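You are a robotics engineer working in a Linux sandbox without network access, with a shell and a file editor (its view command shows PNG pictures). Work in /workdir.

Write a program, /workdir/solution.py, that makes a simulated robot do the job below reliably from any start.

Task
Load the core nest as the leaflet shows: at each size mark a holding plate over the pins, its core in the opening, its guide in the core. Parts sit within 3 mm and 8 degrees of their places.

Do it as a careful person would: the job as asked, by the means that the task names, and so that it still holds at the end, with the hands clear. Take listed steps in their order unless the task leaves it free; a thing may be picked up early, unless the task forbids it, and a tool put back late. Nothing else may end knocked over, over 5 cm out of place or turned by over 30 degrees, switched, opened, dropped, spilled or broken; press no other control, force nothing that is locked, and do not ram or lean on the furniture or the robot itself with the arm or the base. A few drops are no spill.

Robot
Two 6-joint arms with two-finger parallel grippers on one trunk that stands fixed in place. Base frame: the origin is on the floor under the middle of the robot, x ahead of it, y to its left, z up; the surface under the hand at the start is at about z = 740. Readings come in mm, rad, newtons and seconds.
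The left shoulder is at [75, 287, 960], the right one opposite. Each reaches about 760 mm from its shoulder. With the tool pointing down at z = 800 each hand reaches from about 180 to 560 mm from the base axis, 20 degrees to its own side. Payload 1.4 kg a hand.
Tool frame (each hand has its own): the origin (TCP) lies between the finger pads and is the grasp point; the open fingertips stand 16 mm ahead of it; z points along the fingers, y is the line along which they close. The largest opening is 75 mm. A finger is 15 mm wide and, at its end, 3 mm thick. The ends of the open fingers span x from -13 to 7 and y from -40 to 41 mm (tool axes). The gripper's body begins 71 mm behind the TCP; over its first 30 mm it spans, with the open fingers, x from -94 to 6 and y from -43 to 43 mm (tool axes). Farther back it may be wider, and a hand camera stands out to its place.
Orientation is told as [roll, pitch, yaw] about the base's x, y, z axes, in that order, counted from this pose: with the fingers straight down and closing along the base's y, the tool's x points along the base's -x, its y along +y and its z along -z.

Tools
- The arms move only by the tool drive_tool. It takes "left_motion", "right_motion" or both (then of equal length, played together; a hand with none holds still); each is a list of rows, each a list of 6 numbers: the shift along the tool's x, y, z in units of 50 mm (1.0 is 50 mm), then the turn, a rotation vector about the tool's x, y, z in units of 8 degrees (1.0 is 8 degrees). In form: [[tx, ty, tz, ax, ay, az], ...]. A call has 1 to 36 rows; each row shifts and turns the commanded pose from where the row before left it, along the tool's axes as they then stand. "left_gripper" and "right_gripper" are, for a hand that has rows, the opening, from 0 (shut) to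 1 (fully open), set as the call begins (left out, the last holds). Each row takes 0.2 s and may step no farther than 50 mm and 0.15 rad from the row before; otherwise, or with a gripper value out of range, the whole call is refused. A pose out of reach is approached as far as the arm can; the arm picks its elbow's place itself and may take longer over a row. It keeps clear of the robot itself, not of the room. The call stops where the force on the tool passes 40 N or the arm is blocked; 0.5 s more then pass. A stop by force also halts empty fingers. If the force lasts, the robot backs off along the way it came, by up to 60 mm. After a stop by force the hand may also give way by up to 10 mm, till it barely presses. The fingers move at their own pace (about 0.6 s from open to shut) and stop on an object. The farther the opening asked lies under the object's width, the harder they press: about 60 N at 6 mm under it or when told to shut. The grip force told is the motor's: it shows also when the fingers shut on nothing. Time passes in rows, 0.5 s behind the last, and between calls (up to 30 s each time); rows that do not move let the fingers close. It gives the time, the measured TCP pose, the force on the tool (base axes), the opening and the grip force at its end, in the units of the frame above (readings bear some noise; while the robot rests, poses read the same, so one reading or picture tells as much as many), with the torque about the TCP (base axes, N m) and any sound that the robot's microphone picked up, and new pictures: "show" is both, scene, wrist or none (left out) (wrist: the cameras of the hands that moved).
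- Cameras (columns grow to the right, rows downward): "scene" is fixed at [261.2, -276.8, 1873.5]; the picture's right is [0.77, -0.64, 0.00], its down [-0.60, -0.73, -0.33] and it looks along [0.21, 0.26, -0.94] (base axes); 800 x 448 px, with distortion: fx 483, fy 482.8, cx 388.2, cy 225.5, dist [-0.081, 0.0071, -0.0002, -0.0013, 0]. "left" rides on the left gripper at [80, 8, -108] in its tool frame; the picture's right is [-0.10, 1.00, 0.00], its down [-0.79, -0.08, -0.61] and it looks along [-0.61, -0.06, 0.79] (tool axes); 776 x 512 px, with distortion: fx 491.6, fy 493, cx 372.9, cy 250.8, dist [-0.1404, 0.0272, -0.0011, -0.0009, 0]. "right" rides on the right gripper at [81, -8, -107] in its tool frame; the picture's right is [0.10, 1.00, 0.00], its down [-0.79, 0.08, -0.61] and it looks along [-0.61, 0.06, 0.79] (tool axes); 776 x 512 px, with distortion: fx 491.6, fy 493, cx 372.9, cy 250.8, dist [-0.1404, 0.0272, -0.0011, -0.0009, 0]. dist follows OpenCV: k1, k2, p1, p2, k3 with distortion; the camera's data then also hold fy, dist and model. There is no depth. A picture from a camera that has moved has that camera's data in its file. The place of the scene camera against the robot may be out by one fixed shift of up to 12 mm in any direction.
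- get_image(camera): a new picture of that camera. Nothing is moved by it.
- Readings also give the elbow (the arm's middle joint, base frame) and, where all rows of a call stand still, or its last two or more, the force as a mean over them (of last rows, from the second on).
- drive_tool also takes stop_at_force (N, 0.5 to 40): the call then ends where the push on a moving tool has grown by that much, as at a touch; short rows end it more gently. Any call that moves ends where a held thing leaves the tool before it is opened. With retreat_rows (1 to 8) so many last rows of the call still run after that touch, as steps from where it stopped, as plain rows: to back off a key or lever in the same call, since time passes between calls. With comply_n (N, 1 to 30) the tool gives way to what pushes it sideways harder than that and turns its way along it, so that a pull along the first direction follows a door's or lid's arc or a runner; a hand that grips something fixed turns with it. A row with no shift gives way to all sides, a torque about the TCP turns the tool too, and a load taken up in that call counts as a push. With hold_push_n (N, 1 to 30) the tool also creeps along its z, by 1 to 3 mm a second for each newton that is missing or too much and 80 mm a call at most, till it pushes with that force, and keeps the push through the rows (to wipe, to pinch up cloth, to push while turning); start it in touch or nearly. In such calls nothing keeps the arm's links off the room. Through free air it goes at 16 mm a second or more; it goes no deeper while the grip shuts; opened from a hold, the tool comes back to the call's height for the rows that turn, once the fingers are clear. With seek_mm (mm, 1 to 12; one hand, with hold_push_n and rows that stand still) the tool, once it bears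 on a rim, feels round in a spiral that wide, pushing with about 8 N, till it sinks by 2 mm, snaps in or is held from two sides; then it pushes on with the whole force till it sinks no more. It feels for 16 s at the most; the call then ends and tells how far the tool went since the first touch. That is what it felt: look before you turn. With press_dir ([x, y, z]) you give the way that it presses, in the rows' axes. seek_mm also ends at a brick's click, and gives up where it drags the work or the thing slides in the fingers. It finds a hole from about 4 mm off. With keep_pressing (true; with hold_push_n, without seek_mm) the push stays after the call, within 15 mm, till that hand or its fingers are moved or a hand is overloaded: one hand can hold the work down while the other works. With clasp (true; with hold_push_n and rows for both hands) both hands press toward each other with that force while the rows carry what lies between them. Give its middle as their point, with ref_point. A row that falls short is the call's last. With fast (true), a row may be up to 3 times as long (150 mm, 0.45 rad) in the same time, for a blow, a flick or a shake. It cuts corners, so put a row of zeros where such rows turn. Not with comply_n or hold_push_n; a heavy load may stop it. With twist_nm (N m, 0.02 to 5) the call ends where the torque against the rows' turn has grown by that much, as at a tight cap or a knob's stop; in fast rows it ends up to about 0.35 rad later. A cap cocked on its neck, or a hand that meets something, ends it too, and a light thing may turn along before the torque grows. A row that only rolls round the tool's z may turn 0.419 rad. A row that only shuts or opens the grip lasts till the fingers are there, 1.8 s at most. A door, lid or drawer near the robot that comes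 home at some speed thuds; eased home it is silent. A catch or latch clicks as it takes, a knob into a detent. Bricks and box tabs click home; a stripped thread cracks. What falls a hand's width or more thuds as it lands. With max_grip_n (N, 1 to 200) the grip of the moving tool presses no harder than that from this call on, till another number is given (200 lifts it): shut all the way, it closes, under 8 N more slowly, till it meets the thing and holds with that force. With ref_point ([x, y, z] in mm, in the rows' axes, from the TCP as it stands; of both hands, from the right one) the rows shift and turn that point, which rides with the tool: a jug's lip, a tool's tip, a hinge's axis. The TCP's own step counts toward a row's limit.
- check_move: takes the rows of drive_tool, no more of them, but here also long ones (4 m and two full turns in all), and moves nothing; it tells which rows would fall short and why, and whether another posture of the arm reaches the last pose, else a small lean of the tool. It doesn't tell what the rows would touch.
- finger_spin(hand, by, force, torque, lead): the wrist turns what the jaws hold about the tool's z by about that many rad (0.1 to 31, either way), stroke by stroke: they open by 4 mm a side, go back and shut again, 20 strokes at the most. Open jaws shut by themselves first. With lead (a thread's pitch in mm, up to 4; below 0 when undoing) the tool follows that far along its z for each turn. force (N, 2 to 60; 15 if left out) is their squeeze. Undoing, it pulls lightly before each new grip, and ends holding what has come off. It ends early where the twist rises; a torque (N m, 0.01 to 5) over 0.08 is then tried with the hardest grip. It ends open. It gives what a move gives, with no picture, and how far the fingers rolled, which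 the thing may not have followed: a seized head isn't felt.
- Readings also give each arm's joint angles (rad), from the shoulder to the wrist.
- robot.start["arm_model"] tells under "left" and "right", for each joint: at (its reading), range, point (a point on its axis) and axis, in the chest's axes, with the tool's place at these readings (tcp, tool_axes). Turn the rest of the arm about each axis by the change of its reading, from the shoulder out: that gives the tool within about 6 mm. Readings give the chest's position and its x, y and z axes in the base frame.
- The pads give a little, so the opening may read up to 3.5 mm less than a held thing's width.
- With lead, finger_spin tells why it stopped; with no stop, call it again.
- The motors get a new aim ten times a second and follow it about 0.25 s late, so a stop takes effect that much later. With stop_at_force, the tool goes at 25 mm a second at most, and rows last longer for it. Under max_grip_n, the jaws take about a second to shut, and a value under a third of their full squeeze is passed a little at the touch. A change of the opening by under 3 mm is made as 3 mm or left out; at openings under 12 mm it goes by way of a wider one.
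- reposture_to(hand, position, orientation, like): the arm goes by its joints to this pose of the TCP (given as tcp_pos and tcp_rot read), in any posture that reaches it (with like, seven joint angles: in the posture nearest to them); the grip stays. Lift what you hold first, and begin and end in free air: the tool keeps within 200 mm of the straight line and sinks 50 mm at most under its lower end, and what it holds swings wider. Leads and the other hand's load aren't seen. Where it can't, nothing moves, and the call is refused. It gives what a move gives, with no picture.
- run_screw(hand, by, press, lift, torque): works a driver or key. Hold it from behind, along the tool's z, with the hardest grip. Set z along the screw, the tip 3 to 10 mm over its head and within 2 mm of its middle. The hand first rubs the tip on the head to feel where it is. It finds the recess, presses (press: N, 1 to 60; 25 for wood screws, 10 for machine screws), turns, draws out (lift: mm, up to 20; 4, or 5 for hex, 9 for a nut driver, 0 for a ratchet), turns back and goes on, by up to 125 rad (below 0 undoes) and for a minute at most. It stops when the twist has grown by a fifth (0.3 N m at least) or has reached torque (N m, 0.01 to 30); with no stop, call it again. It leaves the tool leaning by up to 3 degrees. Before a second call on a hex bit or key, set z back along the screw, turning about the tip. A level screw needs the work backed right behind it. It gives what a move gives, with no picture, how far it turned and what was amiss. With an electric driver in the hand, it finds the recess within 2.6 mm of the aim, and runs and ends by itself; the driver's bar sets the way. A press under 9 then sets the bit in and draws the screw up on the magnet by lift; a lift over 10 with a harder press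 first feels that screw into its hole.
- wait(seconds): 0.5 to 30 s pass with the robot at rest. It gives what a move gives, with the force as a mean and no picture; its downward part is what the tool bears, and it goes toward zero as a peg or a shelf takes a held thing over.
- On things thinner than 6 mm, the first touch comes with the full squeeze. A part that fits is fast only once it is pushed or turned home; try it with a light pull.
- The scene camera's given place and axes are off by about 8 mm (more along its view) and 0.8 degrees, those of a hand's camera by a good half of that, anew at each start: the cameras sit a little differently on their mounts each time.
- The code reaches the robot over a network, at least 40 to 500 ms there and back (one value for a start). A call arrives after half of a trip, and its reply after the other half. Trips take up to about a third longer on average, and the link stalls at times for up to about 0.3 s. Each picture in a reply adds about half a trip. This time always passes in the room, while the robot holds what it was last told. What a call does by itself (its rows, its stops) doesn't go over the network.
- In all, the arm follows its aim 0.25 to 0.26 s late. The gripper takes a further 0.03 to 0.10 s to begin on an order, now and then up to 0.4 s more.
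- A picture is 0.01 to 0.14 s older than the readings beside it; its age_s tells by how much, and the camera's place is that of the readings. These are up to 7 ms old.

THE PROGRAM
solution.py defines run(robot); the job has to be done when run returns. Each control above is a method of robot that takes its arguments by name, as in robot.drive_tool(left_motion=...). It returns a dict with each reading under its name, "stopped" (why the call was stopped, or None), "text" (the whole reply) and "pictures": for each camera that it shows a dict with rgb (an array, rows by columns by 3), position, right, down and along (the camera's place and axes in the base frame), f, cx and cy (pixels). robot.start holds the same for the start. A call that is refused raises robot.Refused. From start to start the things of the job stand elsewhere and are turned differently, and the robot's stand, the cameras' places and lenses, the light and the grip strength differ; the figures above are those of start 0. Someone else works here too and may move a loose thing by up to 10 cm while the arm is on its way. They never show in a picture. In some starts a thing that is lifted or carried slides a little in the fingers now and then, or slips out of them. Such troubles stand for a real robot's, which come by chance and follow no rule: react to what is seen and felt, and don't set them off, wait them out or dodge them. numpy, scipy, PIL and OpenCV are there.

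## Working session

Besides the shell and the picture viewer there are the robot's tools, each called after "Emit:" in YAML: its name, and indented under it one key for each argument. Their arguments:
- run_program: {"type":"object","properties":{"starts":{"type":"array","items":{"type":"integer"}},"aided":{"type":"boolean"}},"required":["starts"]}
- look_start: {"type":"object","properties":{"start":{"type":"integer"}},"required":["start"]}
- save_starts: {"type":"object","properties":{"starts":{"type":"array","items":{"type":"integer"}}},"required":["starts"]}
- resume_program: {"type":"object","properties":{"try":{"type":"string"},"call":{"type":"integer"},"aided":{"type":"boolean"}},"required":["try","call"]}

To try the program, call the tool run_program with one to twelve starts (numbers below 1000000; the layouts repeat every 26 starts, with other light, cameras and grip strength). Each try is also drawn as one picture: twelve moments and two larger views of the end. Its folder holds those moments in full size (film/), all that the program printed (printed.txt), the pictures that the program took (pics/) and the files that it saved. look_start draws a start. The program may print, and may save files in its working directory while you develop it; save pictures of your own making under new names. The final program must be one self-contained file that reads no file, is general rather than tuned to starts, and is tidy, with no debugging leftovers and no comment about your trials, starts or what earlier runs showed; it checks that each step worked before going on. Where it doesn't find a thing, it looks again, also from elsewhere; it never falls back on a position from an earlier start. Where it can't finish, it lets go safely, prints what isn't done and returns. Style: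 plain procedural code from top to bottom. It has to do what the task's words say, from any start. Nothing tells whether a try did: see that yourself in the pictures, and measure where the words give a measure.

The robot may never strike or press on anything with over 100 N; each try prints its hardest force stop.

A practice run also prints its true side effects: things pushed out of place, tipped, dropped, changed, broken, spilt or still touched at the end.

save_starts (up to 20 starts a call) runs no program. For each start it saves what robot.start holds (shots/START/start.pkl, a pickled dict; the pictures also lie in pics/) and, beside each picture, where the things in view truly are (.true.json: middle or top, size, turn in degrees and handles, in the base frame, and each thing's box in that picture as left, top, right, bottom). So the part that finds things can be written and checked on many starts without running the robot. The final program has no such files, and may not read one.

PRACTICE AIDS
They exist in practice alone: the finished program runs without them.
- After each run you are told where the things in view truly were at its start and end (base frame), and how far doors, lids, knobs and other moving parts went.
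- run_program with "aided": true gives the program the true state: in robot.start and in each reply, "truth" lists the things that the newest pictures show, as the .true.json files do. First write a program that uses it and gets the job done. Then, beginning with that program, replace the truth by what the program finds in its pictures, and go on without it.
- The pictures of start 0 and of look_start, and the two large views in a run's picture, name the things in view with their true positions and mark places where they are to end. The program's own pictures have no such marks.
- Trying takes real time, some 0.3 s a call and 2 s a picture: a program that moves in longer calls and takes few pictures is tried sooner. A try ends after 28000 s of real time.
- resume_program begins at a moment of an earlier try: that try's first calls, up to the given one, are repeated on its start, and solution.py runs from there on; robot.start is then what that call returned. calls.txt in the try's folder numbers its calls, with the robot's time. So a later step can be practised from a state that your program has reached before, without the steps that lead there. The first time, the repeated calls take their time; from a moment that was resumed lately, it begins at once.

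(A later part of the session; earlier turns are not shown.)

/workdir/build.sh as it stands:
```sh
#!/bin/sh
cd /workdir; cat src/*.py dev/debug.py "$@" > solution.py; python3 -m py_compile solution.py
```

```bash
cd /workdir; cat src/e_plan.py src/g_job.py dev/debug.py
```

```text
# ---------------------------------------------------------------- planning a transfer

TIP_LEVEL = {"plate": 1.5, "core": 15.5, "guide": 26.5}  # the fingertips over a part's underside
LEANS = np.arange(0, 56, 4) * DEG
DRAG_LENGTH = 80.0
EASY_LEAN = 21 * DEG  # beyond it the camera sees a seat too flatly


def upright(T):
    return flat(T[:3, 3], yaw_of(T))


def base_of(name):
    """The thing that a part is seated on."""
    kind, size = name
    return NEST if kind == "plate" else (KINDS[KINDS.index(kind) - 1], size)


def seat_of(job, name):
    kind, size = name
    along = (size - 1) * PITCH if kind == "plate" else 0
    return job.things[base_of(name)] @ shift(along, 0, SEAT_Z[kind])


def ways_round(name, T):
    count = TURNS[name[0]]
    return [T @ flat((0, 0, 0), 2 * np.pi * turn / count) for turn in range(count)]


def grasps(name, lean):
    """The tool's poses, in a part's frame, for taking it: a plate by a wall, others centrally."""
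    height = TIP_LEVEL[name[0]] + 7 * np.cos(lean) + 6.5 * abs(np.sin(lean))
    ways = [(0, 0)]
    if name[0] == "plate":
        middle = PLATE_RADIUS - grip_width(name) / 2
        ways = grid((90 * DEG, 0), (middle, -middle))
    return [flat((0, 0, height), yaw) @ pose(tool_axes(0, lean), (0, aside, 0)) @ shift(z=-9)
            for yaw, aside in ways]


def easiest(job, arm, name, places, grasp):
    """Of these places and the ways round, the one that an arm holds a part at with least strain."""
    options = [(strain(arm, T @ grasp), T) for place in places for T in ways_round(name, place)]
    points = apply(grasp, gripper_points(grip_width(name) + 12))
    if points[:, 2].min() > 0.5:
        for cost, T in sorted(options, key=lambda option: option[0]):
            cost += strain(arm, lifted(T @ grasp, 35))
            if np.isfinite(cost) and clearance(job, apply(T, points), [name]) > 1.0:
                return cost, T
    return np.inf, None


def plan_transfer(job, name, source, places, most_lean=LEANS[-1]):
    """The most upright grasp that takes a part from its source to one of these places."""
    for lean in LEANS[LEANS <= most_lean]:
        plans = []
        for arm in job.arms:
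            for grasp in grasps(name, lean):
                cost, start = easiest(job, arm, name, [source], grasp)
                if np.isfinite(cost):
                    more, end = easiest(job, arm, name, places, grasp)
                    plans.append(SimpleNamespace(arm=arm, grasp=grasp, start=start, end=end,
                                                 lean=lean, cost=cost + more))
        best = min(plans, key=lambda plan: plan.cost, default=None)
        if best and np.isfinite(best.cost):
            return best
    return None


def free_spots(job, name):
    """Places on the table before the nest where a part can be set down for a new grasp."""
    spots = [upright(job.things[NEST]) @ flat((x, y, -NEST_HEIGHT), yaw * 2 * np.pi / TURNS[name[0]])
             for x, y, yaw in grid(range(-200, 201, 50), (-140, -175), (0, 1 / 3, 2 / 3))
             if yaw == 0 or name[0] != "guide"]
    return [spot for spot in spots if clearance(job, apply(spot, part_points(name)), [name]) > 18]


def choose_transfer(job, name, most_lean):
    """A plan that takes a part to its seat, or else to a spot from where that is easy."""
    source, seat = upright(job.things[name]), upright(seat_of(job, name))
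    best = plan_transfer(job, name, seat, [seat])
    if best is None:
        return None
    plan = plan_transfer(job, name, source, [seat], max(EASY_LEAN, best.lean + 5 * DEG))
    if plan:
        plan.seating = True
        return plan
    spots = [spot for spot in free_spots(job, name)
             if plan_transfer(job, name, spot, [seat], best.lean + 5 * DEG)]
    plan = plan_transfer(job, name, source, spots, most_lean)
    if plan:
        plan.seating = False
    return plan


def plan_drag(job, name):
    """A way to draw a far core nearer, with the shut fingertips lying on their side in its bore."""
    source = upright(job.things[name])
    arm = min(job.arms, key=lambda arm: np.linalg.norm(source[:3, 3] - arm.points[0]))
    bearing = np.arctan2(*(source[:3, 3] - arm.points[0])[1::-1])
    tip = source[:3, 3] + (0, 0, HEIGHT["core"] - 6)
    for lean, swerve, roll in grid(range(30, 67, 3), (0, 15, -15, 30, -30), (90, -90)) * DEG:
        axes = tool_axes(bearing + swerve, lean) @ rot([0, 0, roll])
        hook = pose(axes, tip - axes @ TIP)
        if not np.isfinite(strain(arm, hook) + strain(arm, lifted(hook, 35))):
            continue
        for turn in np.array([0, 15, -15, 30, -30, 45, -45]) * DEG:
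            way = rot([0, 0, bearing + turn]) @ (-DRAG_LENGTH, 0, 0)
            points = np.vstack([apply(hook, gripper_points(0)), apply(source, part_points(name))])
            swept = np.vstack([points + share * way for share in np.linspace(0.1, 1.1, 8)])
            if (abs(turn - swerve) < 20 * DEG and clearance(job, swept, [name]) > 8
                    and np.isfinite(strain(arm, shift(*way) @ hook))):
                return SimpleNamespace(arm=arm, hook=inv(source) @ hook, way=way)
    return None


# ---------------------------------------------------------------- the job

PARTS = [(kind, size) for kind in KINDS for size in range(3)]


def get_ready(job):
    """Finds the nest, calibrates both arms by it and looks for the parts."""
    for arm in job.arms:
        calibrate_camera(job, arm)
    if not (search_nest(job) and all(calibrate_arm(job, arm) for arm in job.arms)):
        return False
    survey(job, PARTS[3:])
    survey(job, PARTS[:3])
    return True


def clear_hand(job):
    """Gets the working hand empty and clear after a step that went wrong."""
    arm = job.working
    name, arm.pressing = arm.held, 0.0
    if name and is_holding(arm, name):
        spot = easiest(job, arm, name, free_spots(job, name), inv(arm.in_hand))[1]
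        if spot is not None:
            return set_down(job, arm, spot)
    if name:
        release(job, arm)
        lose(job, name)
    else:
        draw_off(arm)


def bring_nearer(job, name):
    """Takes the next step toward seating a part. Tells whether it is then seated."""
    plan = choose_transfer(job, name, 36 * DEG)
    if plan is None and name[0] == "core":
        pull = plan_drag(job, name)
        if pull:
            drag(job, name, pull)
            return False
    plan = plan or choose_transfer(job, name, LEANS[-1])
    if plan is None:
        lose(job, name)
    elif pick(job, name, plan):
        if not plan.seating:
            set_down(job, plan.arm, plan.end)
        elif insert(job, plan.arm, plan.end):
            return True
    return False


def load(job, name):
    """Brings one part to its seat, by as many steps as it takes. Tells whether it is there."""
    for _ in range(12):
        try:
            if job.working.held:
                clear_hand(job)
            if name not in job.things and survey(job, [name]):
                return False
            if bring_nearer(job, name):
                return True
        except Mishap:
            clear_hand(job)
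    return False


def work(job):
    if not get_ready(job):
        return
    for name in PARTS:
        if (base_of(name) == NEST or base_of(name) in job.seated) and load(job, name):
            job.seated.append(name)


def run(robot):
    job = SimpleNamespace(arms=[make_arm(robot, hand) for hand in HANDS], working=None,
                          things={}, last_places={}, seated=[])
    work(job)
    if job.working:
        park(job, job.working)
    for kind, size in PARTS:
        if (kind, size) not in job.seated:
            print(f"Not done: the {SIZES[size]} {kind} is not seated.")


# ================================================================ development only
import pickle, time, traceback
np.set_printoptions(precision=1, suppress=True, linewidth=200)
LOG = []; STATE = SimpleNamespace(call=0, t=0.0, view=0, quiet=0, job=None)
def say(*a): print('[%d %.0fs]' % (STATE.call, STATE.t), *a, flush=True)
def fmt(T): return None if T is None else '%s yaw %.1f tilt %.1f' % (T[:3, 3], yaw_of(T) / DEG, tilt_of(T) / DEG)
def lastq(name):
    f = [l for l in LOG[-40:] if l[0] == 'fit' and l[2] == name]
    return 'q %.2f/%d' % f[-1][-2:] if f else 'q -'
class Spy:
    def __init__(self, robot): self.robot = robot; self.start = robot.start; self.Refused = robot.Refused
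    def __getattr__(self, name):
        def call(**kw):
            r = getattr(self.robot, name)(**kw)
            STATE.call += 1; STATE.t = r.get('time', STATE.t)
            for p in (r.get('pictures') or {}).values(): p['call'] = STATE.call
            LOG.append(('call', STATE.call, name, dict(kw), {k: v for k, v in r.items() if k != 'pictures'}))
            extra = [l for l in r['text'].split('\n') if l and not l.startswith(('left', 'right', 'chest', 'time'))]
            if name != 'get_image' and (extra or r.get('stopped')): say('NOTE', name, extra)
            return r
        return call
def hook(name):
    def deco(f):
        orig = globals()[name]; globals()[name] = lambda *a, **k: f(orig, *a, **k)
    return deco
@hook('make_view')
def _(orig, picture, tool, mount, opening):
    v = orig(picture, tool, mount, opening); STATE.view += 1; v.id = STATE.view
    LOG.append(('view', v.id, picture.get('call', 0), 'left' if mount[1, 3] > 0 else 'right', {k: x for k, x in picture.items() if k != 'rgb'}, tool, mount, opening))
    return v
@hook('fit_thing')
def _(orig, view, name, T, things, *a, **k):
    f = orig(view, name, T, things, *a, **k)
    LOG.append(('fit', view.id, name, T, dict(things), a, k, f.pose, f.quality, f.count))
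    return f
@hook('drive')
def _(orig, arm, path, *a, **k):
    q0 = arm.joints; r = orig(arm, path, *a, **k)
    LOG.append(('drive', STATE.call, arm.hand, q0, np.array(path), arm.joints, arm.command, sag(arm, arm.joints), arm.held, tool_pose(arm)[:3, 3] - tool_pose(arm, path[-1])[:3, 3]))
    return r
@hook('find_fingers')
def _(orig, arm, picture):
    m, q = orig(arm, picture); say('fingers', arm.hand, m[:3, 3], '%.2f' % q); return m, q
@hook('calibrate_arm')
def _(orig, job, arm):
    STATE.job = job; r = orig(job, arm); e = arm.errors
    gaps = np.array([untwist(inv(job.things[NEST]) @ tool_pose(arm, j) @ n) for j, n in arm.sightings])
    say('calibrated', arm.hand, len(gaps), 'rms', np.sqrt((gaps[:, 3:] ** 2).mean(0)), 'errors', e[:3], e[3:11] / DEG, e[11:], 'nest', job.things[NEST][:2, 3]); return r
@hook('spot_parts')
def _(orig, job, view, names):
    found = orig(job, view, names)
    for n in found:
        q = [l for l in LOG if l[0] == 'fit' and l[7] is job.things[n]]
        say('spotted', n, fmt(job.things[n]), 'q %.2f/%d' % q[-1][-2:] if q else '')
    return found
@hook('survey')
def _(orig, job, names):
    r = orig(job, names)
    if r: say('SURVEY MISSED', r)
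    return r
@hook('choose_transfer')
def _(orig, job, name, most):
    p = orig(job, name, most); say('PLAN', name, p and (p.arm.hand, round(p.lean / DEG), p.seating)); return p
@hook('plan_drag')
def _(orig, job, name):
    p = orig(job, name); say('DRAG', name, fmt(job.things[name]), p and (p.arm.hand, 'lean %.0f' % (np.arccos(-p.hook[2, 2]) / DEG), p.way)); return p
@hook('see')
def _(orig, job, view, name, span):
    r = orig(job, view, name, span)
    if not r: say('NOT SEEN', name, span, lastq(name))
    return r
@hook('see_held')
def _(orig, job, arm, view, things):
    before = arm.in_hand; r = orig(job, arm, view, things); d = untwist(arm.in_hand @ inv(before)); d[3:] = arm.in_hand[:3, 3] - before[:3, 3]
    if not r: say('HELD NOT SEEN', lastq(arm.held))
    elif np.abs(d[3:]).max() > 2.5 or np.abs(d[:3]).max() > 3 * DEG: say('HELD SHIFTED', d[3:], d[:3] / DEG, lastq(arm.held))
    return r
@hook('pick')
def _(orig, job, name, plan):
    r = orig(job, name, plan)
    if r: d = untwist(plan.grasp @ plan.arm.in_hand); say('  picked', plan.arm.opening, d[3:], d[:3] / DEG, lastq(name))
    else: say('PICK FAILED', plan.arm.opening)
    return r
@hook('sight_seat')
def _(orig, job, arm, base, span):
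    base, seat = orig(job, arm, base, span); name = arm.held
    d = untwist(inv(seat) @ job.things[name]); R = seat[:3, :3]
    say('  off', R @ d[3:], R @ d[:3] / DEG, lastq(name), lastq(base_of(name)), 'base', base[:3, 3] - job.things[base_of(name)][:3, 3], 'F', arm.reply[arm.hand + '_wrist_force'])
    return base, seat
@hook('lower_onto')
def _(orig, arm, seat, rim):
    n = len(LOG); orig(arm, seat, rim)
    D = [l[-1] for l in LOG[n:] if l[0] == 'drive']; say('  steps', len(D), *D[-2:])
@hook('is_seated')
def _(orig, job, view, name):
    r = orig(job, view, name); F = {l[2]: l for l in LOG if l[0] == 'fit' and l[1] == view.id}
    d = ''
    if base_of(name) in F and name in F:
        g = inv(F[base_of(name)][7] @ inv(job.things[base_of(name)]) @ seat_of(job, name)) @ F[name][7]; d = '%s tilt %.1f' % (g[:3, 3], tilt_of(g) / DEG)
    say('SEATED' if r else 'NOT SEATED', name, d, lastq(name), lastq(base_of(name))); return r
@hook('run')
def _(orig, robot):
    try: orig(Spy(robot))
    except Exception: traceback.print_exc(file=__import__('sys').stdout)
    say('END cpu %.0f' % time.process_time())
    pickle.dump(LOG, open('log.pkl', 'wb'))
```

```bash
cd /workdir; cat src/f_skills.py
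```

```text
# ---------------------------------------------------------------- seeing a part at close range

IN_HAND = np.array([3 * DEG, 3 * DEG, 4 * DEG, 3, 3, 3])  # how far a held part may have shifted


def refit(view, name, T, span, things):
    """Looks for a standing thing within this span of a pose. Gives its pose, or None."""
    start = best_match(view, name, [upright(T)], level_shifts(span, min(2, span / 4)), things)
    fit = fit_thing(view, name, start, things)
    return fit.pose if is_seen(name, fit) else None


def see(job, view, name, span):
    """Looks for a part near its known place. Notes where it is, or that it is not there."""
    T = refit(view, name, job.things[name], span, job.things)
    if T is None:
        lose(job, name)
    else:
        job.things[name] = T
    return T is not None


def see_held(job, arm, view, things):
    """Measures how the held part sits in the fingers, also after it has slid in them."""
    name, T = arm.held, view.tool @ arm.in_hand
    fit = fit_thing(view, name, T, things, IN_HAND)
    if not is_seen(name, fit):
        swung = [about(view.tool[:3, 1], view.tool[:3, 3], angle) @ T
                 for angle in np.arange(-30, 31, 5) * DEG]
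        slid = grid(np.arange(-14, 15, 1.5), [0], np.arange(-14, 15, 1.5)) @ view.tool[:3, :3].T
        fit = fit_thing(view, name, best_match(view, name, swung, slid, {}), things, IN_HAND)
    if is_seen(name, fit):
        arm.in_hand = inv(view.tool) @ fit.pose
    job.things[name] = view.tool @ arm.in_hand
    return is_seen(name, fit)


def seat_on(job, name, base):
    """A part's seat when its base is at this pose, the way round that the part now is."""
    seat = base @ inv(job.things[base_of(name)]) @ seat_of(job, name)
    turn = yaw_of(inv(seat) @ job.things[name])
    if name[0] != "guide":
        turn -= wrap(turn, 2 * np.pi / TURNS[name[0]])
    return seat @ flat((0, 0, 0), turn)


def is_seated(job, view, name):
    """Whether a picture shows a part down on its seat. If not, the part counts as lost."""
    base = job.things[base_of(name)]
    job.things[name] = seat_on(job, name, base)
    seen = refit(view, base_of(name), base, 8, job.things)
    slack = 5.0 if seen is None or name[0] == "plate" else 2.5
    base = base if seen is None else seen
    seat = seat_on(job, name, base)
    T = refit(view, name, seat, slack, {**job.things, base_of(name): base})
    if T is not None and np.abs((inv(seat) @ T)[:3, 3]).max() < slack and tilt_of(T) < 4 * DEG:
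        return True
    lose(job, name)
    return False


# ---------------------------------------------------------------- taking and placing

def draw_off(arm):
    move_to(arm, lifted(tool_pose(arm), 45))
    command_afresh(arm)


def release(job, arm):
    """Opens the fingers a little and draws them off upward."""
    job.things[arm.held], arm.held = tool_pose(arm) @ arm.in_hand, None
    relax(arm)
    set_fingers(arm, arm.opening + 10)
    draw_off(arm)


def pick(job, name, plan):
    """Takes a part and lifts it. Tells whether it is in the hand."""
    arm, grasp, kind = plan.arm, plan.grasp, name[0]
    depth = HEIGHT[kind] - TIP_LEVEL[kind]
    take_turn(job, arm)
    job.things[name] = plan.start
    travel(job, arm, lifted(plan.start @ grasp, depth + 35), grip_width(name) + 14)
    if not see(job, look(arm), name, 14):
        return False
    move_to(arm, lifted(upright(job.things[name]) @ grasp, depth + 10), 4)
    if not see(job, look(arm), name, 4):
        return False
    goal = upright(job.things[name]) @ grasp
    move_to(arm, lifted(goal, depth + 4), 3)
    move_to(arm, goal, 2.5)
    arm.in_hand = inv(tool_pose(arm)) @ job.things[name]
    arm.in_hand[1, 3] = inv(grasp)[1, 3]  # the fingers centre it
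    set_fingers(arm, 0)
    if not is_holding(arm, name):
        set_fingers(arm, max(arm.opening, grip_width(name)) + 10)
        draw_off(arm)
        lose(job, name)
        return False
    arm.held = name
    move_to(arm, lifted(tool_pose(arm), 25), 8)
    see_held(job, arm, look(arm), {})
    return True


def drag(job, name, plan):
    """Draws a core over the table toward the robot."""
    arm = plan.arm
    take_turn(job, arm)
    travel(job, arm, lifted(upright(job.things[name]) @ plan.hook, 45), 0)
    if see(job, look(arm), name, 14):
        hook = upright(job.things[name]) @ plan.hook
        move_to(arm, lifted(hook, 14), 3)
        move_to(arm, hook)
        arm.pressing = 6.0
        move_to(arm, shift(*plan.way) @ hook, pace=0.3)
        arm.pressing = 0.0
        relax(arm)
        job.things[name] = shift(*(tool_pose(arm) - hook)[:2, 3]) @ job.things[name]
        draw_off(arm)
        lose(job, name)


def set_down(job, arm, place):
    """Puts the held part on the table."""
    name, goal = arm.held, place @ inv(arm.in_hand)
    travel(job, arm, lifted(goal, 20))
    move_to(arm, lifted(goal, -6), pace=0.25)
    release(job, arm)
    see(job, look(arm), name, 10)


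def sight_seat(job, arm, base, span):
    """Sees the held part and its base in one picture. Gives the base's pose and the seat."""
    name, view = arm.held, look(arm)
    see_held(job, arm, view, {base_of(name): base})
    seen = refit(view, base_of(name), base, span, job.things)
    base = base if seen is None else seen
    return base, seat_on(job, name, base)


def held_from(arm, seat):
    """Where the held part is, counted from its seat."""
    return (inv(seat) @ tool_pose(arm) @ arm.in_hand)[:3, 3]


def lower_onto(arm, seat, rim):
    """Lines the held part up over the rim in small steps, then lowers it all the way."""
    goal = seat @ inv(arm.in_hand)
    for _ in range(4):
        for height in (8, 3):
            move_to(arm, lifted(goal, rim + height))
        if np.hypot(*held_from(arm, seat)[:2]) < 1.3:
            break
    move_to(arm, lifted(goal, -6), pace=0.2)


def insert(job, arm, end):
    """Steers the held part onto its seat and lets go. Tells whether it got there."""
    name = arm.held
    rim = RIM_Z[name[0]] - SEAT_Z[name[0]]
    travel(job, arm, lifted(end @ inv(arm.in_hand), rim + 25))
    base = job.things[base_of(name)]
    for _ in range(3):
        base, seat = sight_seat(job, arm, base, 10)
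        move_to(arm, lifted(seat @ inv(arm.in_hand), rim + 12), 4)
        base, seat = sight_seat(job, arm, base, 4)
        lower_onto(arm, seat, rim)
        base, seat = sight_seat(job, arm, base, 4)
        if held_from(arm, seat)[2] > 3:
            play(arm, STILL, hold_push_n=10, seek_mm=4, press_dir=(-tool_pose(arm)[2, :3]).tolist())
            base, seat = sight_seat(job, arm, base, 4)
        if held_from(arm, seat)[2] <= 3:
            release(job, arm)
            return is_seated(job, look(arm), name)
        move_to(arm, lifted(tool_pose(arm), 25))
    return False
```

Emit:
run_program:
  starts: [0,21]

```text
start 0: the program ran to its end; ended at 68 s after 30 calls; force stops 0; side effects: none; picture: runs/013_start0/film.png
truly, at the start (base frame, mm): small bore holding plate middle [464.0, 283.0, 773.0], turned -78.0 degrees; small square core middle [518.0, -347.0, 753.0], turned 23.0 degrees; small bore guide middle [510.0, -468.0, 762.0], turned -125.0 degrees; medium bore holding plate middle [531.0, 443.0, 773.0], turned -110.0 degrees; medium square core middle [598.0, -288.0, 753.0], turned 8.0 degrees; medium bore guide middle [398.0, -262.0, 762.0], turned -110.0 degrees; large bore holding plate middle [586.0, 316.0, 773.0], turned -74.0 degrees; large square core middle [794.0, -316.0, 753.0], turned 25.0 degrees; large bore guide middle [392.0, -339.0, 762.0], turned -56.0 degrees; coil keeper middle [505.0, -665.0, 749.0], turned -90.0 degrees
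truly, at the end (base frame, mm): small bore holding plate middle [464.0, 283.0, 773.0], turned -78.0 degrees; small square core middle [518.0, -347.0, 753.0], turned 23.0 degrees; small bore guide middle [510.0, -468.0, 762.0], turned -125.0 degrees; medium bore holding plate middle [531.0, 443.0, 773.0], turned -110.0 degrees; medium square core middle [598.0, -288.0, 753.0], turned 8.0 degrees; medium bore guide middle [398.0, -262.0, 762.0], turned -110.0 degrees; large bore holding plate middle [586.0, 316.0, 773.0], turned -74.0 degrees; large square core middle [794.0, -316.0, 753.0], turned 25.0 degrees; large bore guide middle [392.0, -339.0, 762.0], turned -56.0 degrees
[3 4s] fingers left [ 74.6  12.4 -99.4] 0.38
[3 4s] fingers left [ 74.5  12.4 -99.1] 0.52
[6 9s] fingers right [  79.2   -6.6 -113.6] 0.67
[6 9s] fingers right [  79.1   -6.6 -113.1] 0.59
[21 47s] calibrated right 6 rms [0.3 0.3 0.6] errors [-1.1 -1.9  3.5] [-1.5  0.2  0.4 -0.8  0.9 -0.2  0.1  1.1] [-0.2  1.3 -1.2] nest [504.9 -40.3]
[23 52s] spotted ('guide', 1) [ 390.  -277.7  741.3] yaw 0.0 tilt 0.3 q 0.84/83
[23 52s] spotted ('guide', 2) [ 382.9 -354.7  740.5] yaw 0.0 tilt 0.5 q 0.90/77
[25 56s] spotted ('core', 0) [ 508.6 -366.9  740.8] yaw 21.7 tilt 0.5 q 0.93/145
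[25 56s] spotted ('core', 1) [ 590.7 -310.3  739.7] yaw 6.7 tilt 0.5 q 0.99/96
[25 56s] spotted ('guide', 0) [ 497.7 -487.8  741.7] yaw -0.0 tilt 0.1 q 0.81/90
[29 63s] spotted ('core', 2) [ 784.9 -341.9  738.4] yaw 23.3 tilt 0.7 q 0.92/145
[29 63s] DRAG ('core', 2) [ 784.9 -341.9  738.4] yaw 23.3 tilt 0.7 None
Not done: the small plate is not seated.
Not done: the medium plate is not seated.
Not done: the large plate is not seated.
Not done: the small core is not seated.
Not done: the medium core is not seated.
Not done: the large core is not seated.
Not done: the small guide is not seated.
Not done: the medium guide is not seated.
Not done: the large guide is not seated.
[30 68s] END cpu 6

start 21: the program ran to its end; ended at 72 s after 28 calls; force stops 0; side effects: none; picture: runs/013_start21/film.png
truly, at the start (base frame, mm): small bore holding plate middle [464.0, 283.0, 773.0], turned -78.0 degrees; small square core middle [423.0, -486.0, 753.0], turned 29.0 degrees; small bore guide middle [410.0, -275.0, 762.0], turned 58.0 degrees; medium bore holding plate middle [456.0, 417.0, 773.0], turned -109.0 degrees; medium square core middle [551.0, -343.0, 753.0], turned -131.0 degrees; medium bore guide middle [595.0, -235.0, 762.0], turned -106.0 degrees; large bore holding plate middle [573.0, 324.0, 773.0], turned -62.0 degrees; large square core middle [759.0, -309.0, 753.0], turned 45.0 degrees; large bore guide middle [357.0, -334.0, 762.0], turned -105.0 degrees; coil keeper middle [505.0, -665.0, 749.0], turned -90.0 degrees
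truly, at the end (base frame, mm): small bore holding plate middle [464.0, 283.0, 773.0], turned -78.0 degrees; small square core middle [423.0, -486.0, 753.0], turned 29.0 degrees; small bore guide middle [410.0, -275.0, 762.0], turned 58.0 degrees; medium bore holding plate middle [456.0, 417.0, 773.0], turned -109.0 degrees; medium square core middle [551.0, -343.0, 753.0], turned -131.0 degrees; medium bore guide middle [595.0, -235.0, 762.0], turned -106.0 degrees; large bore holding plate middle [573.0, 324.0, 773.0], turned -62.0 degrees; large square core middle [759.0, -309.0, 753.0], turned 45.0 degrees; large bore guide middle [357.0, -334.0, 762.0], turned -105.0 degrees
[3 5s] fingers left [  78.5    8.5 -104.6] 0.42
[3 5s] fingers left [  78.6    8.6 -104.8] 0.49
[6 10s] fingers right [  85.    -6.5 -109.7] 0.65
[6 10s] fingers right [ 76.   -9.8 -95.4] 0.34
[21 52s] calibrated right 6 rms [0.3 0.3 0.7] errors [-18.3 -27.4   5.1] [ 0.5  0.6 -0.3 -4.1 -0.1 -0.2  0.1  0.5] [-0.1  1.4 -1.1] nest [503.5 -42.6]
[23 58s] spotted ('core', 0) [ 427.3 -508.1  741.4] yaw 29.6 tilt 0.5 q 0.99/145
[23 58s] spotted ('guide', 0) [ 410.  -298.1  741.4] yaw -0.0 tilt 0.2 q 0.82/88
[23 58s] spotted ('guide', 2) [ 359.  -357.7  740.4] yaw -0.0 tilt 0.5 q 0.80/87
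[25 63s] spotted ('core', 1) [ 553.5 -366.1  739.9] yaw 49.4 tilt 0.5 q 1.00/124
[25 63s] spotted ('guide', 1) [ 595.5 -257.5  739.7] yaw -0.0 tilt 0.4 q 0.84/92
[27 67s] spotted ('core', 2) [ 759.1 -328.9  735.5] yaw 45.3 tilt 0.7 q 0.95/124
[27 67s] DRAG ('core', 2) [ 759.1 -328.9  735.5] yaw 45.3 tilt 0.7 None
Not done: the small plate is not seated.
Not done: the medium plate is not seated.
Not done: the large plate is not seated.
Not done: the small core is not seated.
Not done: the medium core is not seated.
Not done: the large core is not seated.
Not done: the small guide is not seated.
Not done: the medium guide is not seated.
Not done: the large guide is not seated.
[28 72s] END cpu 7
```

```bash
cd /workdir; ./build.sh
```

```text
(no output)
```

Emit:
run_program:
  starts: [0,21]

```text
start 0: the program ran to its end; ended at 684 s after 372 calls; force stops 0; side effects: none; picture: runs/014_start0/film.png
truly, at the start (base frame, mm): small bore holding plate middle [464.0, 283.0, 773.0], turned -78.0 degrees; small square core middle [518.0, -347.0, 753.0], turned 23.0 degrees; small bore guide middle [510.0, -468.0, 762.0], turned -125.0 degrees; medium bore holding plate middle [531.0, 443.0, 773.0], turned -110.0 degrees; medium square core middle [598.0, -288.0, 753.0], turned 8.0 degrees; medium bore guide middle [398.0, -262.0, 762.0], turned -110.0 degrees; large bore holding plate middle [586.0, 316.0, 773.0], turned -74.0 degrees; large square core middle [794.0, -316.0, 753.0], turned 25.0 degrees; large bore guide middle [392.0, -339.0, 762.0], turned -56.0 degrees; coil keeper middle [505.0, -665.0, 749.0], turned -90.0 degrees
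truly, at the end (base frame, mm): small bore holding plate middle [502.0, 100.0, 787.0], turned -90.0 degrees; small square core middle [503.0, 100.0, 795.0], turned -179.0 degrees; small bore guide middle [503.0, 100.0, 810.0], turned -127.0 degrees; medium bore holding plate middle [502.0, -25.0, 787.0], turned -90.0 degrees; medium square core middle [503.0, -26.0, 795.0], turned 0.0 degrees; medium bore guide middle [502.0, -25.0, 810.0], turned -82.0 degrees; large bore holding plate middle [502.0, -150.0, 787.0], turned 90.0 degrees; large square core middle [503.0, -150.0, 795.0], turned 180.0 degrees; large bore guide middle [503.0, -150.0, 810.0], turned -117.0 degrees
.6] [-0.5  0.  -0.2] q 0.86/117 q 0.83/72 base [-1.5 -2.4  1.7] F [-4.5, -1.4, -3.1]
[263 511s]   off [ 0.  -0.4 20.6] [0.2 0.2 0.3] q 0.87/117 q 0.75/73 base [-0.7 -2.4  2.3] F [3.6, 2.0, -4.6]
[266 516s]   steps 3 [-1.  -0.1 -0.1] [-0.1 -0.4  5.6]
[267 516s]   off [ 0.5 -0.6  0.3] [-0.   0.1 -0.2] q 0.95/100 q 0.78/98 base [-1.2 -2.3  1.6] F [0.2, -0.5, -0.9]
[272 523s] SEATED ('core', 2) [-0.5 -0.5  0.3] tilt 0.2 q 1.00/116 q 0.78/95
[272 523s] PLAN ('guide', 0) ('right', 0, False)
[284 542s]   picked 14.6 [ 0.8 -0.1 -2.3] [-0.6  3.3  0.1] q 0.69/70
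[291 556s] PLAN ('guide', 0) ('left', 0, True)
[302 576s] HELD SHIFTED [-0.3  0.5 -2.6] [-0.5 -1.   0. ] q 0.77/66
[302 576s]   picked 14.6 [-0.   0.5  2.5] [ 0.4 -0.8 -0.2] q 0.77/66
[304 581s]   off [-2.   1.8 41.9] [-0.1  0.   0. ] q 0.73/67 q 0.98/87 base [0.  0.1 2.3] F [3.2, -0.6, -0.4]
[306 583s]   off [ 0.8  0.9 35.4] [-0.1 -0.3  0. ] q 0.76/66 q 0.99/81 base [-0.9 -1.3  1.7] F [-1.2, 1.0, 0.5]
[315 597s]   steps 9 [-0.7  1.2 -1.1] [ 0.3 -0.1  6. ]
[316 597s] HELD NOT SEEN q 0.60/42
[316 597s]   off [-0.1 -0.7  0.6] [-0.1 -0.1  0. ] q 0.60/42 q 1.00/52 base [-0.4 -0.7  1.1] F [1.1, -1.0, 4.3]
[321 603s] SEATED ('guide', 0) [-0.8  0.1  0.2] tilt 0.4 q 0.88/74 q 0.99/78
[321 603s] PLAN ('guide', 1) ('right', 20, True)
[331 621s]   picked 14.6 [ 0.8 -0.6  1.8] [-0.7 -0.5 -0.2] q 0.73/83
[333 625s]   off [ 0.5  0.  40. ] [-1.5  2.8 -0. ] q 0.56/84 q 1.00/89 base [-1.3 -0.7  1.9] F [-4.2, -2.5, 0.2]
[335 627s]   off [ 0.1 -0.4 30.5] [-0.5  0.3 -0. ] q 0.61/84 q 0.99/84 base [-1.2 -0.5  2.5] F [4.0, 1.4, -0.2]
[338 632s]   steps 3 [-1.  -0.4 -0.8] [0.5 0.4 4.4]
[339 632s] HELD SHIFTED [ 0.   0.1 -1.6] [-0.4 -3.   0.1] q 0.83/48
[339 632s]   off [0.5 0.4 0.8] [ 1.8 -2.7  0. ] q 0.83/48 q 1.00/64 base [-1.8 -0.8  1.6] F [0.7, 0.2, 2.9]
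[344 639s] SEATED ('guide', 1) [-0.4  0.2  0.2] tilt 0.2 q 0.84/76 q 0.96/77
[344 639s] PLAN ('guide', 2) ('right', 0, True)
[356 656s]   picked 14.6 [-1.7 -0.3  1.2] [-0.2  0.3  0.3] q 0.75/69
[358 662s]   off [ 1.  -2.  43.1] [ 0.1 -0.2  0. ] q 0.72/69 q 0.98/81 base [-1.5  1.3  1. ] F [-4.0, -1.8, -0.9]
[360 664s]   off [-0.1 -1.2 30.5] [-0.1  0.2  0. ] q 0.67/70 q 1.00/74 base [-1.6  1.2  0.9] F [0.0, 0.8, 0.9]
[365 672s]   steps 5 [-0.6  0.4 -1.6] [-0.3  0.3  6.1]
[366 672s]   off [-0.4  0.4  0.5] [-0.2 -0.   0. ] q 0.67/48 q 1.00/68 base [-1.5  0.8  0.3] F [0.3, -0.6, 5.3]
[371 679s] SEATED ('guide', 2) [-0.   0.2 -0.6] tilt 0.2 q 0.87/84 q 1.00/81
[372 684s] END cpu 26

start 21: the program ran to its end; ended at 794 s after 375 calls; force stops 0; side effects: none; picture: runs/014_start21/film.png
truly, at the start (base frame, mm): small bore holding plate middle [464.0, 283.0, 773.0], turned -78.0 degrees; small square core middle [423.0, -486.0, 753.0], turned 29.0 degrees; small bore guide middle [410.0, -275.0, 762.0], turned 58.0 degrees; medium bore holding plate middle [456.0, 417.0, 773.0], turned -109.0 degrees; medium square core middle [551.0, -343.0, 753.0], turned -131.0 degrees; medium bore guide middle [595.0, -235.0, 762.0], turned -106.0 degrees; large bore holding plate middle [573.0, 324.0, 773.0], turned -62.0 degrees; large square core middle [759.0, -309.0, 753.0], turned 45.0 degrees; large bore guide middle [357.0, -334.0, 762.0], turned -105.0 degrees; coil keeper middle [505.0, -665.0, 749.0], turned -90.0 degrees
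truly, at the end (base frame, mm): small bore holding plate middle [502.0, 100.0, 787.0], turned -90.0 degrees; small square core middle [503.0, 100.0, 795.0], turned 90.0 degrees; small bore guide middle [503.0, 99.0, 810.0], turned 119.0 degrees; medium bore holding plate middle [502.0, -25.0, 787.0], turned -90.0 degrees; medium square core middle [502.0, -25.0, 795.0], turned -90.0 degrees; medium bore guide middle [502.0, -26.0, 810.0], turned -75.0 degrees; large bore holding plate middle [502.0, -150.0, 787.0], turned -90.0 degrees; large square core middle [501.0, -150.0, 795.0], turned 89.0 degrees; large bore guide middle [502.0, -150.0, 810.0], turned -179.0 degrees
, -3.6]
[277 601s]   steps 3 [-0.9 -0.5  0.6] [-2.8 -0.8 15.2]
[278 601s]   off [-3.  -1.3 10. ] [-0.   0.6  0. ] q 0.74/118 q 0.76/87 base [-1.7 -1.9 -0.8] F [1.0, -0.4, 3.2]
[279 612s] NOTE drive_tool ['the right tool went since the first touch: [1.4, 1.1, -9.8]', 'stopped in row 3 (right hand): it sank and bears again, or is held from two sides; the commanded pose is now the measured one']
[280 612s]   off [-0.2  0.   0.6] [ 0.  -0.5 -0.6] q 0.84/101 q 0.72/102 base [-3.2 -0.6 -0.4] F [0.4, -0.4, -1.8]
[285 620s] SEATED ('core', 2) [0.  0.2 0.3] tilt 0.1 q 1.00/116 q 0.70/113
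[285 620s] PLAN ('guide', 0) ('right', 0, False)
[294 639s]   picked 14.7 [ 1.1 -0.3  2.3] [-0.3 -0.3 -0. ] q 0.86/65
[301 654s] PLAN ('guide', 0) ('left', 0, True)
[312 676s]   picked 14.7 [ 0.4 -0.3  3.1] [-0.8  0.1 -0.1] q 0.87/67
[314 682s]   off [ 1.9  2.6 38.1] [ 0.2 -0.1 -0. ] q 0.81/63 q 1.00/86 base [0.1 0.3 1.9] F [5.3, -1.3, -0.1]
[316 684s]   off [ 3.   2.1 33.3] [-0.1 -0.   0. ] q 0.83/65 q 1.00/85 base [-0.5 -1.3  2.2] F [3.9, -1.8, 0.8]
[321 694s]   steps 5 [1.  0.9 1.3] [0.5 0.6 4.1]
[322 694s] HELD NOT SEEN q 0.68/40
[322 694s]   off [-0.  -0.4 -0.1] [-0.1  0.   0. ] q 0.68/40 q 1.00/54 base [-0.1 -0.3  0.3] F [-1.0, 0.9, 4.7]
[327 702s] SEATED ('guide', 0) [-0.6 -0.1  0. ] tilt 0.4 q 0.85/74 q 1.00/78
[327 702s] PLAN ('guide', 1) ('right', 28, True)
[337 724s]   picked 14.7 [ 1.7 -0.9  0.7] [-1.2 -0.3  0.1] q 0.68/88
[339 729s]   off [-0.8  0.2 41.9] [-1.5  2.2  0. ] q 0.63/93 q 0.99/102 base [-1.6 -0.8  1.2] F [-2.4, -1.7, 0.1]
[341 732s]   off [-0.5  0.  31.2] [-0.8 -0.3 -0. ] q 0.68/91 q 1.00/88 base [-0.9 -1.5  1.5] F [2.5, 2.2, -0.5]
[344 738s]   steps 3 [-0.5 -0.9 -0.6] [-0.3 -0.7  6.1]
[345 738s]   off [0.4 0.2 0.5] [ 1.9 -0.6  0. ] q 0.88/50 q 0.92/66 base [-1.  -1.8  0.7] F [0.7, 0.9, 6.0]
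[350 745s] SEATED ('guide', 1) [ 0.2 -0.4 -0.1] tilt 0.1 q 0.86/76 q 0.96/73
[350 745s] PLAN ('guide', 2) ('right', 0, True)
[359 761s]   picked 14.8 [ 1.2 -0.8  1.9] [-1.1 -0.2  0.2] q 0.82/71
[361 768s]   off [ 3.   1.  43.5] [ 0.6  0.2 -0. ] q 0.72/71 q 0.99/80 base [-3.1 -0.7 -0. ] F [-2.4, 0.0, 1.1]
[363 770s]   off [-0.5 -0.1 30.1] [ 0.4 -0.1 -0. ] q 0.71/70 q 1.00/75 base [-3.3 -1.   0.1] F [4.0, 0.3, 0.8]
[368 780s]   steps 5 [ 1.2  0.  -0.5] [0.4 0.3 6.2]
[369 780s]   off [0.4 0.2 0.4] [-0.1 -0.3  0. ] q 0.83/48 q 0.97/68 base [-3.2 -1.2 -0.5] F [-2.6, -0.6, 3.2]
[374 788s] SEATED ('guide', 2) [ 0.5  0.5 -0.8] tilt 0.2 q 0.83/81 q 0.96/80
[375 794s] END cpu 26
```

```bash
cd /workdir; grep -v "  off\|steps" runs/014_start0/printed.txt | cut -c1-200; echo; grep -v "  off\|steps" runs/014_start21/printed.txt | cut -c1-200
```

```text
[3 4s] fingers left [ 74.6  12.4 -99.4] 0.38
[3 4s] fingers left [ 74.5  12.4 -99.2] 0.53
[6 9s] fingers right [  79.2   -6.6 -113.6] 0.67
[6 9s] fingers right [  79.1   -6.6 -113. ] 0.60
[20 37s] calibrated left 6 rms [0.9 0.3 0.7] errors [10.4  0.7  3.4] [-1.6 -0.   0.5  1.6  0.4 -0.4  0.2 -1.3] [ 0.6 -2.2  0.3] nest [504.8 -40.1]
[33 69s] calibrated right 6 rms [0.4 0.2 0.5] errors [-0.3 -1.2  3.6] [-1.5  0.2  0.4 -0.9  0.9 -0.2  0.1  1.1] [ 0.3  1.3 -1.4] nest [504.8 -40.1]
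[35 74s] spotted ('guide', 1) [ 389.4 -277.2  741.2] yaw 0.0 tilt 0.1 q 0.85/82
[35 74s] spotted ('guide', 2) [ 382.3 -354.3  740.4] yaw 0.0 tilt 0.7 q 0.79/78
[37 78s] spotted ('core', 0) [ 508.5 -365.2  740.9] yaw 21.8 tilt 0.5 q 0.92/145
[37 78s] spotted ('core', 1) [ 590.6 -308.3  739.8] yaw 6.8 tilt 0.2 q 1.00/106
[37 78s] spotted ('guide', 0) [ 497.5 -485.9  742.3] yaw -0.0 tilt 0.3 q 0.84/90
[41 86s] spotted ('core', 2) [ 784.7 -341.1  738.2] yaw 23.3 tilt 0.6 q 0.92/145
[44 93s] spotted ('plate', 0) [471.6 272.3 768.8] yaw 100.4 tilt 0.4 q 0.94/166
[44 93s] spotted ('plate', 1) [542.3 430.6 769.8] yaw 68.8 tilt 0.4 q 0.96/170
[46 97s] spotted ('plate', 2) [595.  300.5 769.4] yaw 103.9 tilt 0.4 q 0.98/170
[46 97s] PLAN ('plate', 0) ('left', 0, True)
[55 112s]   picked 30.0 [0.7 0.1 0.3] [-0.2  0.1 -0.3] q 0.92/118
[68 130s] SEATED ('plate', 0) [-0.6  0.4  1.2] tilt 0.2 q 0.90/122 q 0.69/97
[68 130s] PLAN ('plate', 1) ('left', 16, True)
[77 146s]   picked 26.0 [-0.1 -0.3 -0.1] [-0.   0.9 -0. ] q 0.90/133
[93 172s] SEATED ('plate', 1) [-0.4 -0.5  1.4] tilt 0.3 q 0.87/139 q 0.84/93
[93 172s] PLAN ('plate', 2) ('left', 0, False)
[102 190s]   picked 21.8 [-1.2  0.1  0.2] [ 0.1 -0.5 -0.3] q 0.94/118
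[110 212s] PLAN ('plate', 2) ('right', 0, True)
[122 237s]   picked 21.8 [ 0.6 -0.1  0.6] [-0.4 -0.7 -0. ] q 0.84/121
[135 256s] SEATED ('plate', 2) [0.4 0.2 1.4] tilt 0.4 q 0.86/127 q 0.75/73
[135 256s] PLAN ('core', 0) ('right', 0, False)
[145 276s]   picked 41.9 [-0.6 -0.2  0.2] [-0.3 -0.5  0.1] q 0.78/115
[153 294s] PLAN ('core', 0) ('left', 0, True)
[165 314s]   picked 41.9 [-1.   0.3  0.7] [0.4 0.3 0. ] q 0.83/115
[178 333s] SEATED ('core', 0) [-0.2  0.4  0.3] tilt 0.2 q 1.00/116 q 0.84/91
[178 333s] PLAN ('core', 1) ('right', 20, True)
[190 356s]   picked 49.8 [-0.3 -0.2  2.4] [-0.3 -0.3 -0. ] q 0.84/116
[203 375s] SEATED ('core', 1) [ 0.4 -0.   0.2] tilt 0.1 q 1.00/116 q 0.70/97
[203 375s] PLAN ('core', 2) None
[203 375s] DRAG ('core', 2) [ 784.7 -341.1  738.2] yaw 23.3 tilt 0.6 ('right', 'lean 60', array([-79.9,   4.5,   0. ]))
[214 410s] spotted ('core', 2) [ 709.5 -338.1  741.9] yaw 24.3 tilt 0.6 q 0.94/119
[214 410s] PLAN ('core', 2) None
[214 410s] DRAG ('core', 2) [ 709.5 -338.1  741.9] yaw 24.3 tilt 0.6 ('right', 'lean 36', array([-79.9,   4.7,   0. ]))
[224 439s] spotted ('core', 2) [ 639.7 -335.8  741.6] yaw 28.0 tilt 0.6 q 0.96/113
[224 439s] PLAN ('core', 2) ('right', 32, False)
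[238 460s]   picked 57.7 [ 0.  -0.4 -3.4] [-0.8 -0.4 -0.2] q 0.90/122
[246 480s] PLAN ('core', 2) ('right', 0, True)
[258 500s]   picked 57.8 [-1.1 -0.1 -0.5] [ 0.1  0.2 -0.1] q 0.85/117
[272 523s] SEATED ('core', 2) [-0.5 -0.5  0.3] tilt 0.2 q 1.00/116 q 0.78/95
[272 523s] PLAN ('guide', 0) ('right', 0, False)
[284 542s]   picked 14.6 [ 0.8 -0.1 -2.3] [-0.6  3.3  0.1] q 0.69/70
[291 556s] PLAN ('guide', 0) ('left', 0, True)
[302 576s] HELD SHIFTED [-0.3  0.5 -2.6] [-0.5 -1.   0. ] q 0.77/66
[302 576s]   picked 14.6 [-0.   0.5  2.5] [ 0.4 -0.8 -0.2] q 0.77/66
[316 597s] HELD NOT SEEN q 0.60/42
[321 603s] SEATED ('guide', 0) [-0.8  0.1  0.2] tilt 0.4 q 0.88/74 q 0.99/78
[321 603s] PLAN ('guide', 1) ('right', 20, True)
[331 621s]   picked 14.6 [ 0.8 -0.6  1.8] [-0.7 -0.5 -0.2] q 0.73/83
[339 632s] HELD SHIFTED [ 0.   0.1 -1.6] [-0.4 -3.   0.1] q 0.83/48
[344 639s] SEATED ('guide', 1) [-0.4  0.2  0.2] tilt 0.2 q 0.84/76 q 0.96/77
[344 639s] PLAN ('guide', 2) ('right', 0, True)
[356 656s]   picked 14.6 [-1.7 -0.3  1.2] [-0.2  0.3  0.3] q 0.75/69
[371 679s] SEATED ('guide', 2) [-0.   0.2 -0.6] tilt 0.2 q 0.87/84 q 1.00/81
[372 684s] END cpu 26

[3 5s] fingers left [  78.5    8.5 -104.6] 0.42
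[3 5s] fingers left [  78.6    8.6 -104.8] 0.44
[6 10s] fingers right [  85.    -6.5 -109.7] 0.65
[6 10s] fingers right [  94.7   -2.9 -124.6] 0.36
[20 43s] calibrated left 6 rms [0.9 0.4 0.8] errors [  8.8 -24.9   3.8] [ 0.5  0.3  0.5  2.1  1.6 -0.5 -0.2  1.2] [ 0.7 -0.1  0.2] nest [503.6 -42.6]
[33 78s] calibrated right 6 rms [0.4 0.3 0.6] errors [-18.4 -26.4   3.1] [ 0.4  0.6 -0.7 -3.8 -0.2 -0.2  0.   0.4] [-0.8  1.  -2. ] nest [503.6 -42.6]
[35 84s] spotted ('core', 0) [ 427.5 -508.3  741.3] yaw 29.5 tilt 0.5 q 1.00/145
[35 84s] spotted ('guide', 0) [ 410.  -298.4  741.8] yaw -0.0 tilt 0.5 q 0.83/87
[35 84s] spotted ('guide', 2) [ 359.3 -357.9  740.5] yaw 0.0 tilt 0.4 q 0.90/87
[37 89s] spotted ('core', 1) [ 553.5 -366.1  740. ] yaw 49.4 tilt 0.6 q 1.00/123
[37 89s] spotted ('guide', 1) [ 596.  -257.3  739.2] yaw 0.0 tilt 0.0 q 0.88/92
[39 93s] spotted ('core', 2) [ 758.6 -329.9  735.5] yaw 45.4 tilt 0.6 q 0.95/122
[42 100s] spotted ('plate', 0) [456.8 269.3 767.9] yaw 102.7 tilt 0.6 q 0.93/166
[42 100s] spotted ('plate', 1) [447.3 403.1 769.5] yaw 72.2 tilt 0.6 q 0.97/144
[42 100s] spotted ('plate', 2) [565.3 311.7 767.5] yaw 118.5 tilt 0.6 q 0.94/89
[42 100s] PLAN ('plate', 0) ('left', 0, True)
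[51 120s]   picked 30.0 [ 0.6 -0.   0.4] [-0.2 -0.   0.1] q 0.87/120
[66 144s] SEATED ('plate', 0) [0.1 0.4 0.8] tilt 0.3 q 0.86/128 q 0.73/88
[66 144s] PLAN ('plate', 1) ('left', 16, True)
[75 162s]   picked 26.1 [ 0.  -0.1 -0. ] [-0.3  0.4 -0. ] q 0.95/134
[84 195s] NOTE drive_tool ['the left tool went since the first touch: [0.2, 0.4, 0.8]']
[108 234s] SEATED ('plate', 1) [-0.8 -1.   1.2] tilt 0.1 q 0.81/143 q 0.86/90
[108 234s] PLAN ('plate', 2) ('left', 0, False)
[117 252s]   picked 22.1 [0.1 0.  0.7] [0.3 0.  0.2] q 0.84/122
[124 269s] PLAN ('plate', 2) ('right', 0, True)
[136 297s]   picked 21.9 [-0.3 -0.1  0.4] [-0.6 -0.9  0.2] q 0.85/123
[156 332s] SEATED ('plate', 2) [-1.5  1.1 -1.3] tilt 1.0 q 0.80/150 q 0.81/73
[156 332s] PLAN ('core', 0) ('right', 0, False)
[165 349s]   picked 41.9 [ 0.3 -0.4  1.4] [-0.7  0.5  0.2] q 0.85/116
[172 366s] PLAN ('core', 0) ('left', 0, True)
[186 393s]   picked 41.7 [ 0.4 -0.1 -0.4] [-0.4  0.4  0. ] q 0.84/116
[199 415s] SEATED ('core', 0) [-0.1  0.5  0.4] tilt 0.2 q 1.00/116 q 0.80/101
[199 415s] PLAN ('core', 1) ('right', 24, True)
[209 438s]   picked 49.8 [-0.3 -0.4  1.6] [-0.8 -0.4  0.1] q 0.85/117
[222 459s] SEATED ('core', 1) [0.5 0.2 0.2] tilt 0.1 q 0.98/116 q 0.73/99
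[222 459s] PLAN ('core', 2) None
[222 459s] DRAG ('core', 2) [ 758.6 -329.9  735.5] yaw 45.4 tilt 0.6 ('right', 'lean 51', array([-70.9, -37. ,   0. ]))
[233 496s] spotted ('core', 2) [ 699.9 -348.   740.3] yaw 49.8 tilt 0.6 q 1.00/126
[233 496s] PLAN ('core', 2) None
[233 496s] DRAG ('core', 2) [ 699.9 -348.   740.3] yaw 49.8 tilt 0.6 ('right', 'lean 33', array([-79.8,   6. ,   0. ]))
[243 527s] spotted ('core', 2) [ 630.3 -344.6  740.4] yaw 53.1 tilt 0.6 q 1.00/131
[243 527s] PLAN ('core', 2) ('right', 32, False)
[252 544s]   picked 57.8 [ 0.7 -0.4  1.8] [-0.8 -0.4 -0. ] q 0.78/119
[260 565s] PLAN ('core', 2) ('right', 0, True)
[270 585s] HELD SHIFTED [ 1.4 -0.1  2.8] [-0.3  0.  -0. ] q 0.92/118
[270 585s]   picked 57.8 [-0.6 -0.1 -2.3] [-0.   0.2  0.1] q 0.92/118
[279 612s] NOTE drive_tool ['the right tool went since the first touch: [1.4, 1.1, -9.8]', 'stopped in row 3 (right hand): it sank and bears again, or is held from two sides; the commanded pose is now
[285 620s] SEATED ('core', 2) [0.  0.2 0.3] tilt 0.1 q 1.00/116 q 0.70/113
[285 620s] PLAN ('guide', 0) ('right', 0, False)
[294 639s]   picked 14.7 [ 1.1 -0.3  2.3] [-0.3 -0.3 -0. ] q 0.86/65
[301 654s] PLAN ('guide', 0) ('left', 0, True)
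[312 676s]   picked 14.7 [ 0.4 -0.3  3.1] [-0.8  0.1 -0.1] q 0.87/67
[322 694s] HELD NOT SEEN q 0.68/40
[327 702s] SEATED ('guide', 0) [-0.6 -0.1  0. ] tilt 0.4 q 0.85/74 q 1.00/78
[327 702s] PLAN ('guide', 1) ('right', 28, True)
[337 724s]   picked 14.7 [ 1.7 -0.9  0.7] [-1.2 -0.3  0.1] q 0.68/88
[350 745s] SEATED ('guide', 1) [ 0.2 -0.4 -0.1] tilt 0.1 q 0.86/76 q 0.96/73
[350 745s] PLAN ('guide', 2) ('right', 0, True)
[359 761s]   picked 14.8 [ 1.2 -0.8  1.9] [-1.1 -0.2  0.2] q 0.82/71
[374 788s] SEATED ('guide', 2) [ 0.5  0.5 -0.8] tilt 0.2 q 0.83/81 q 0.96/80
[375 794s] END cpu 26
```

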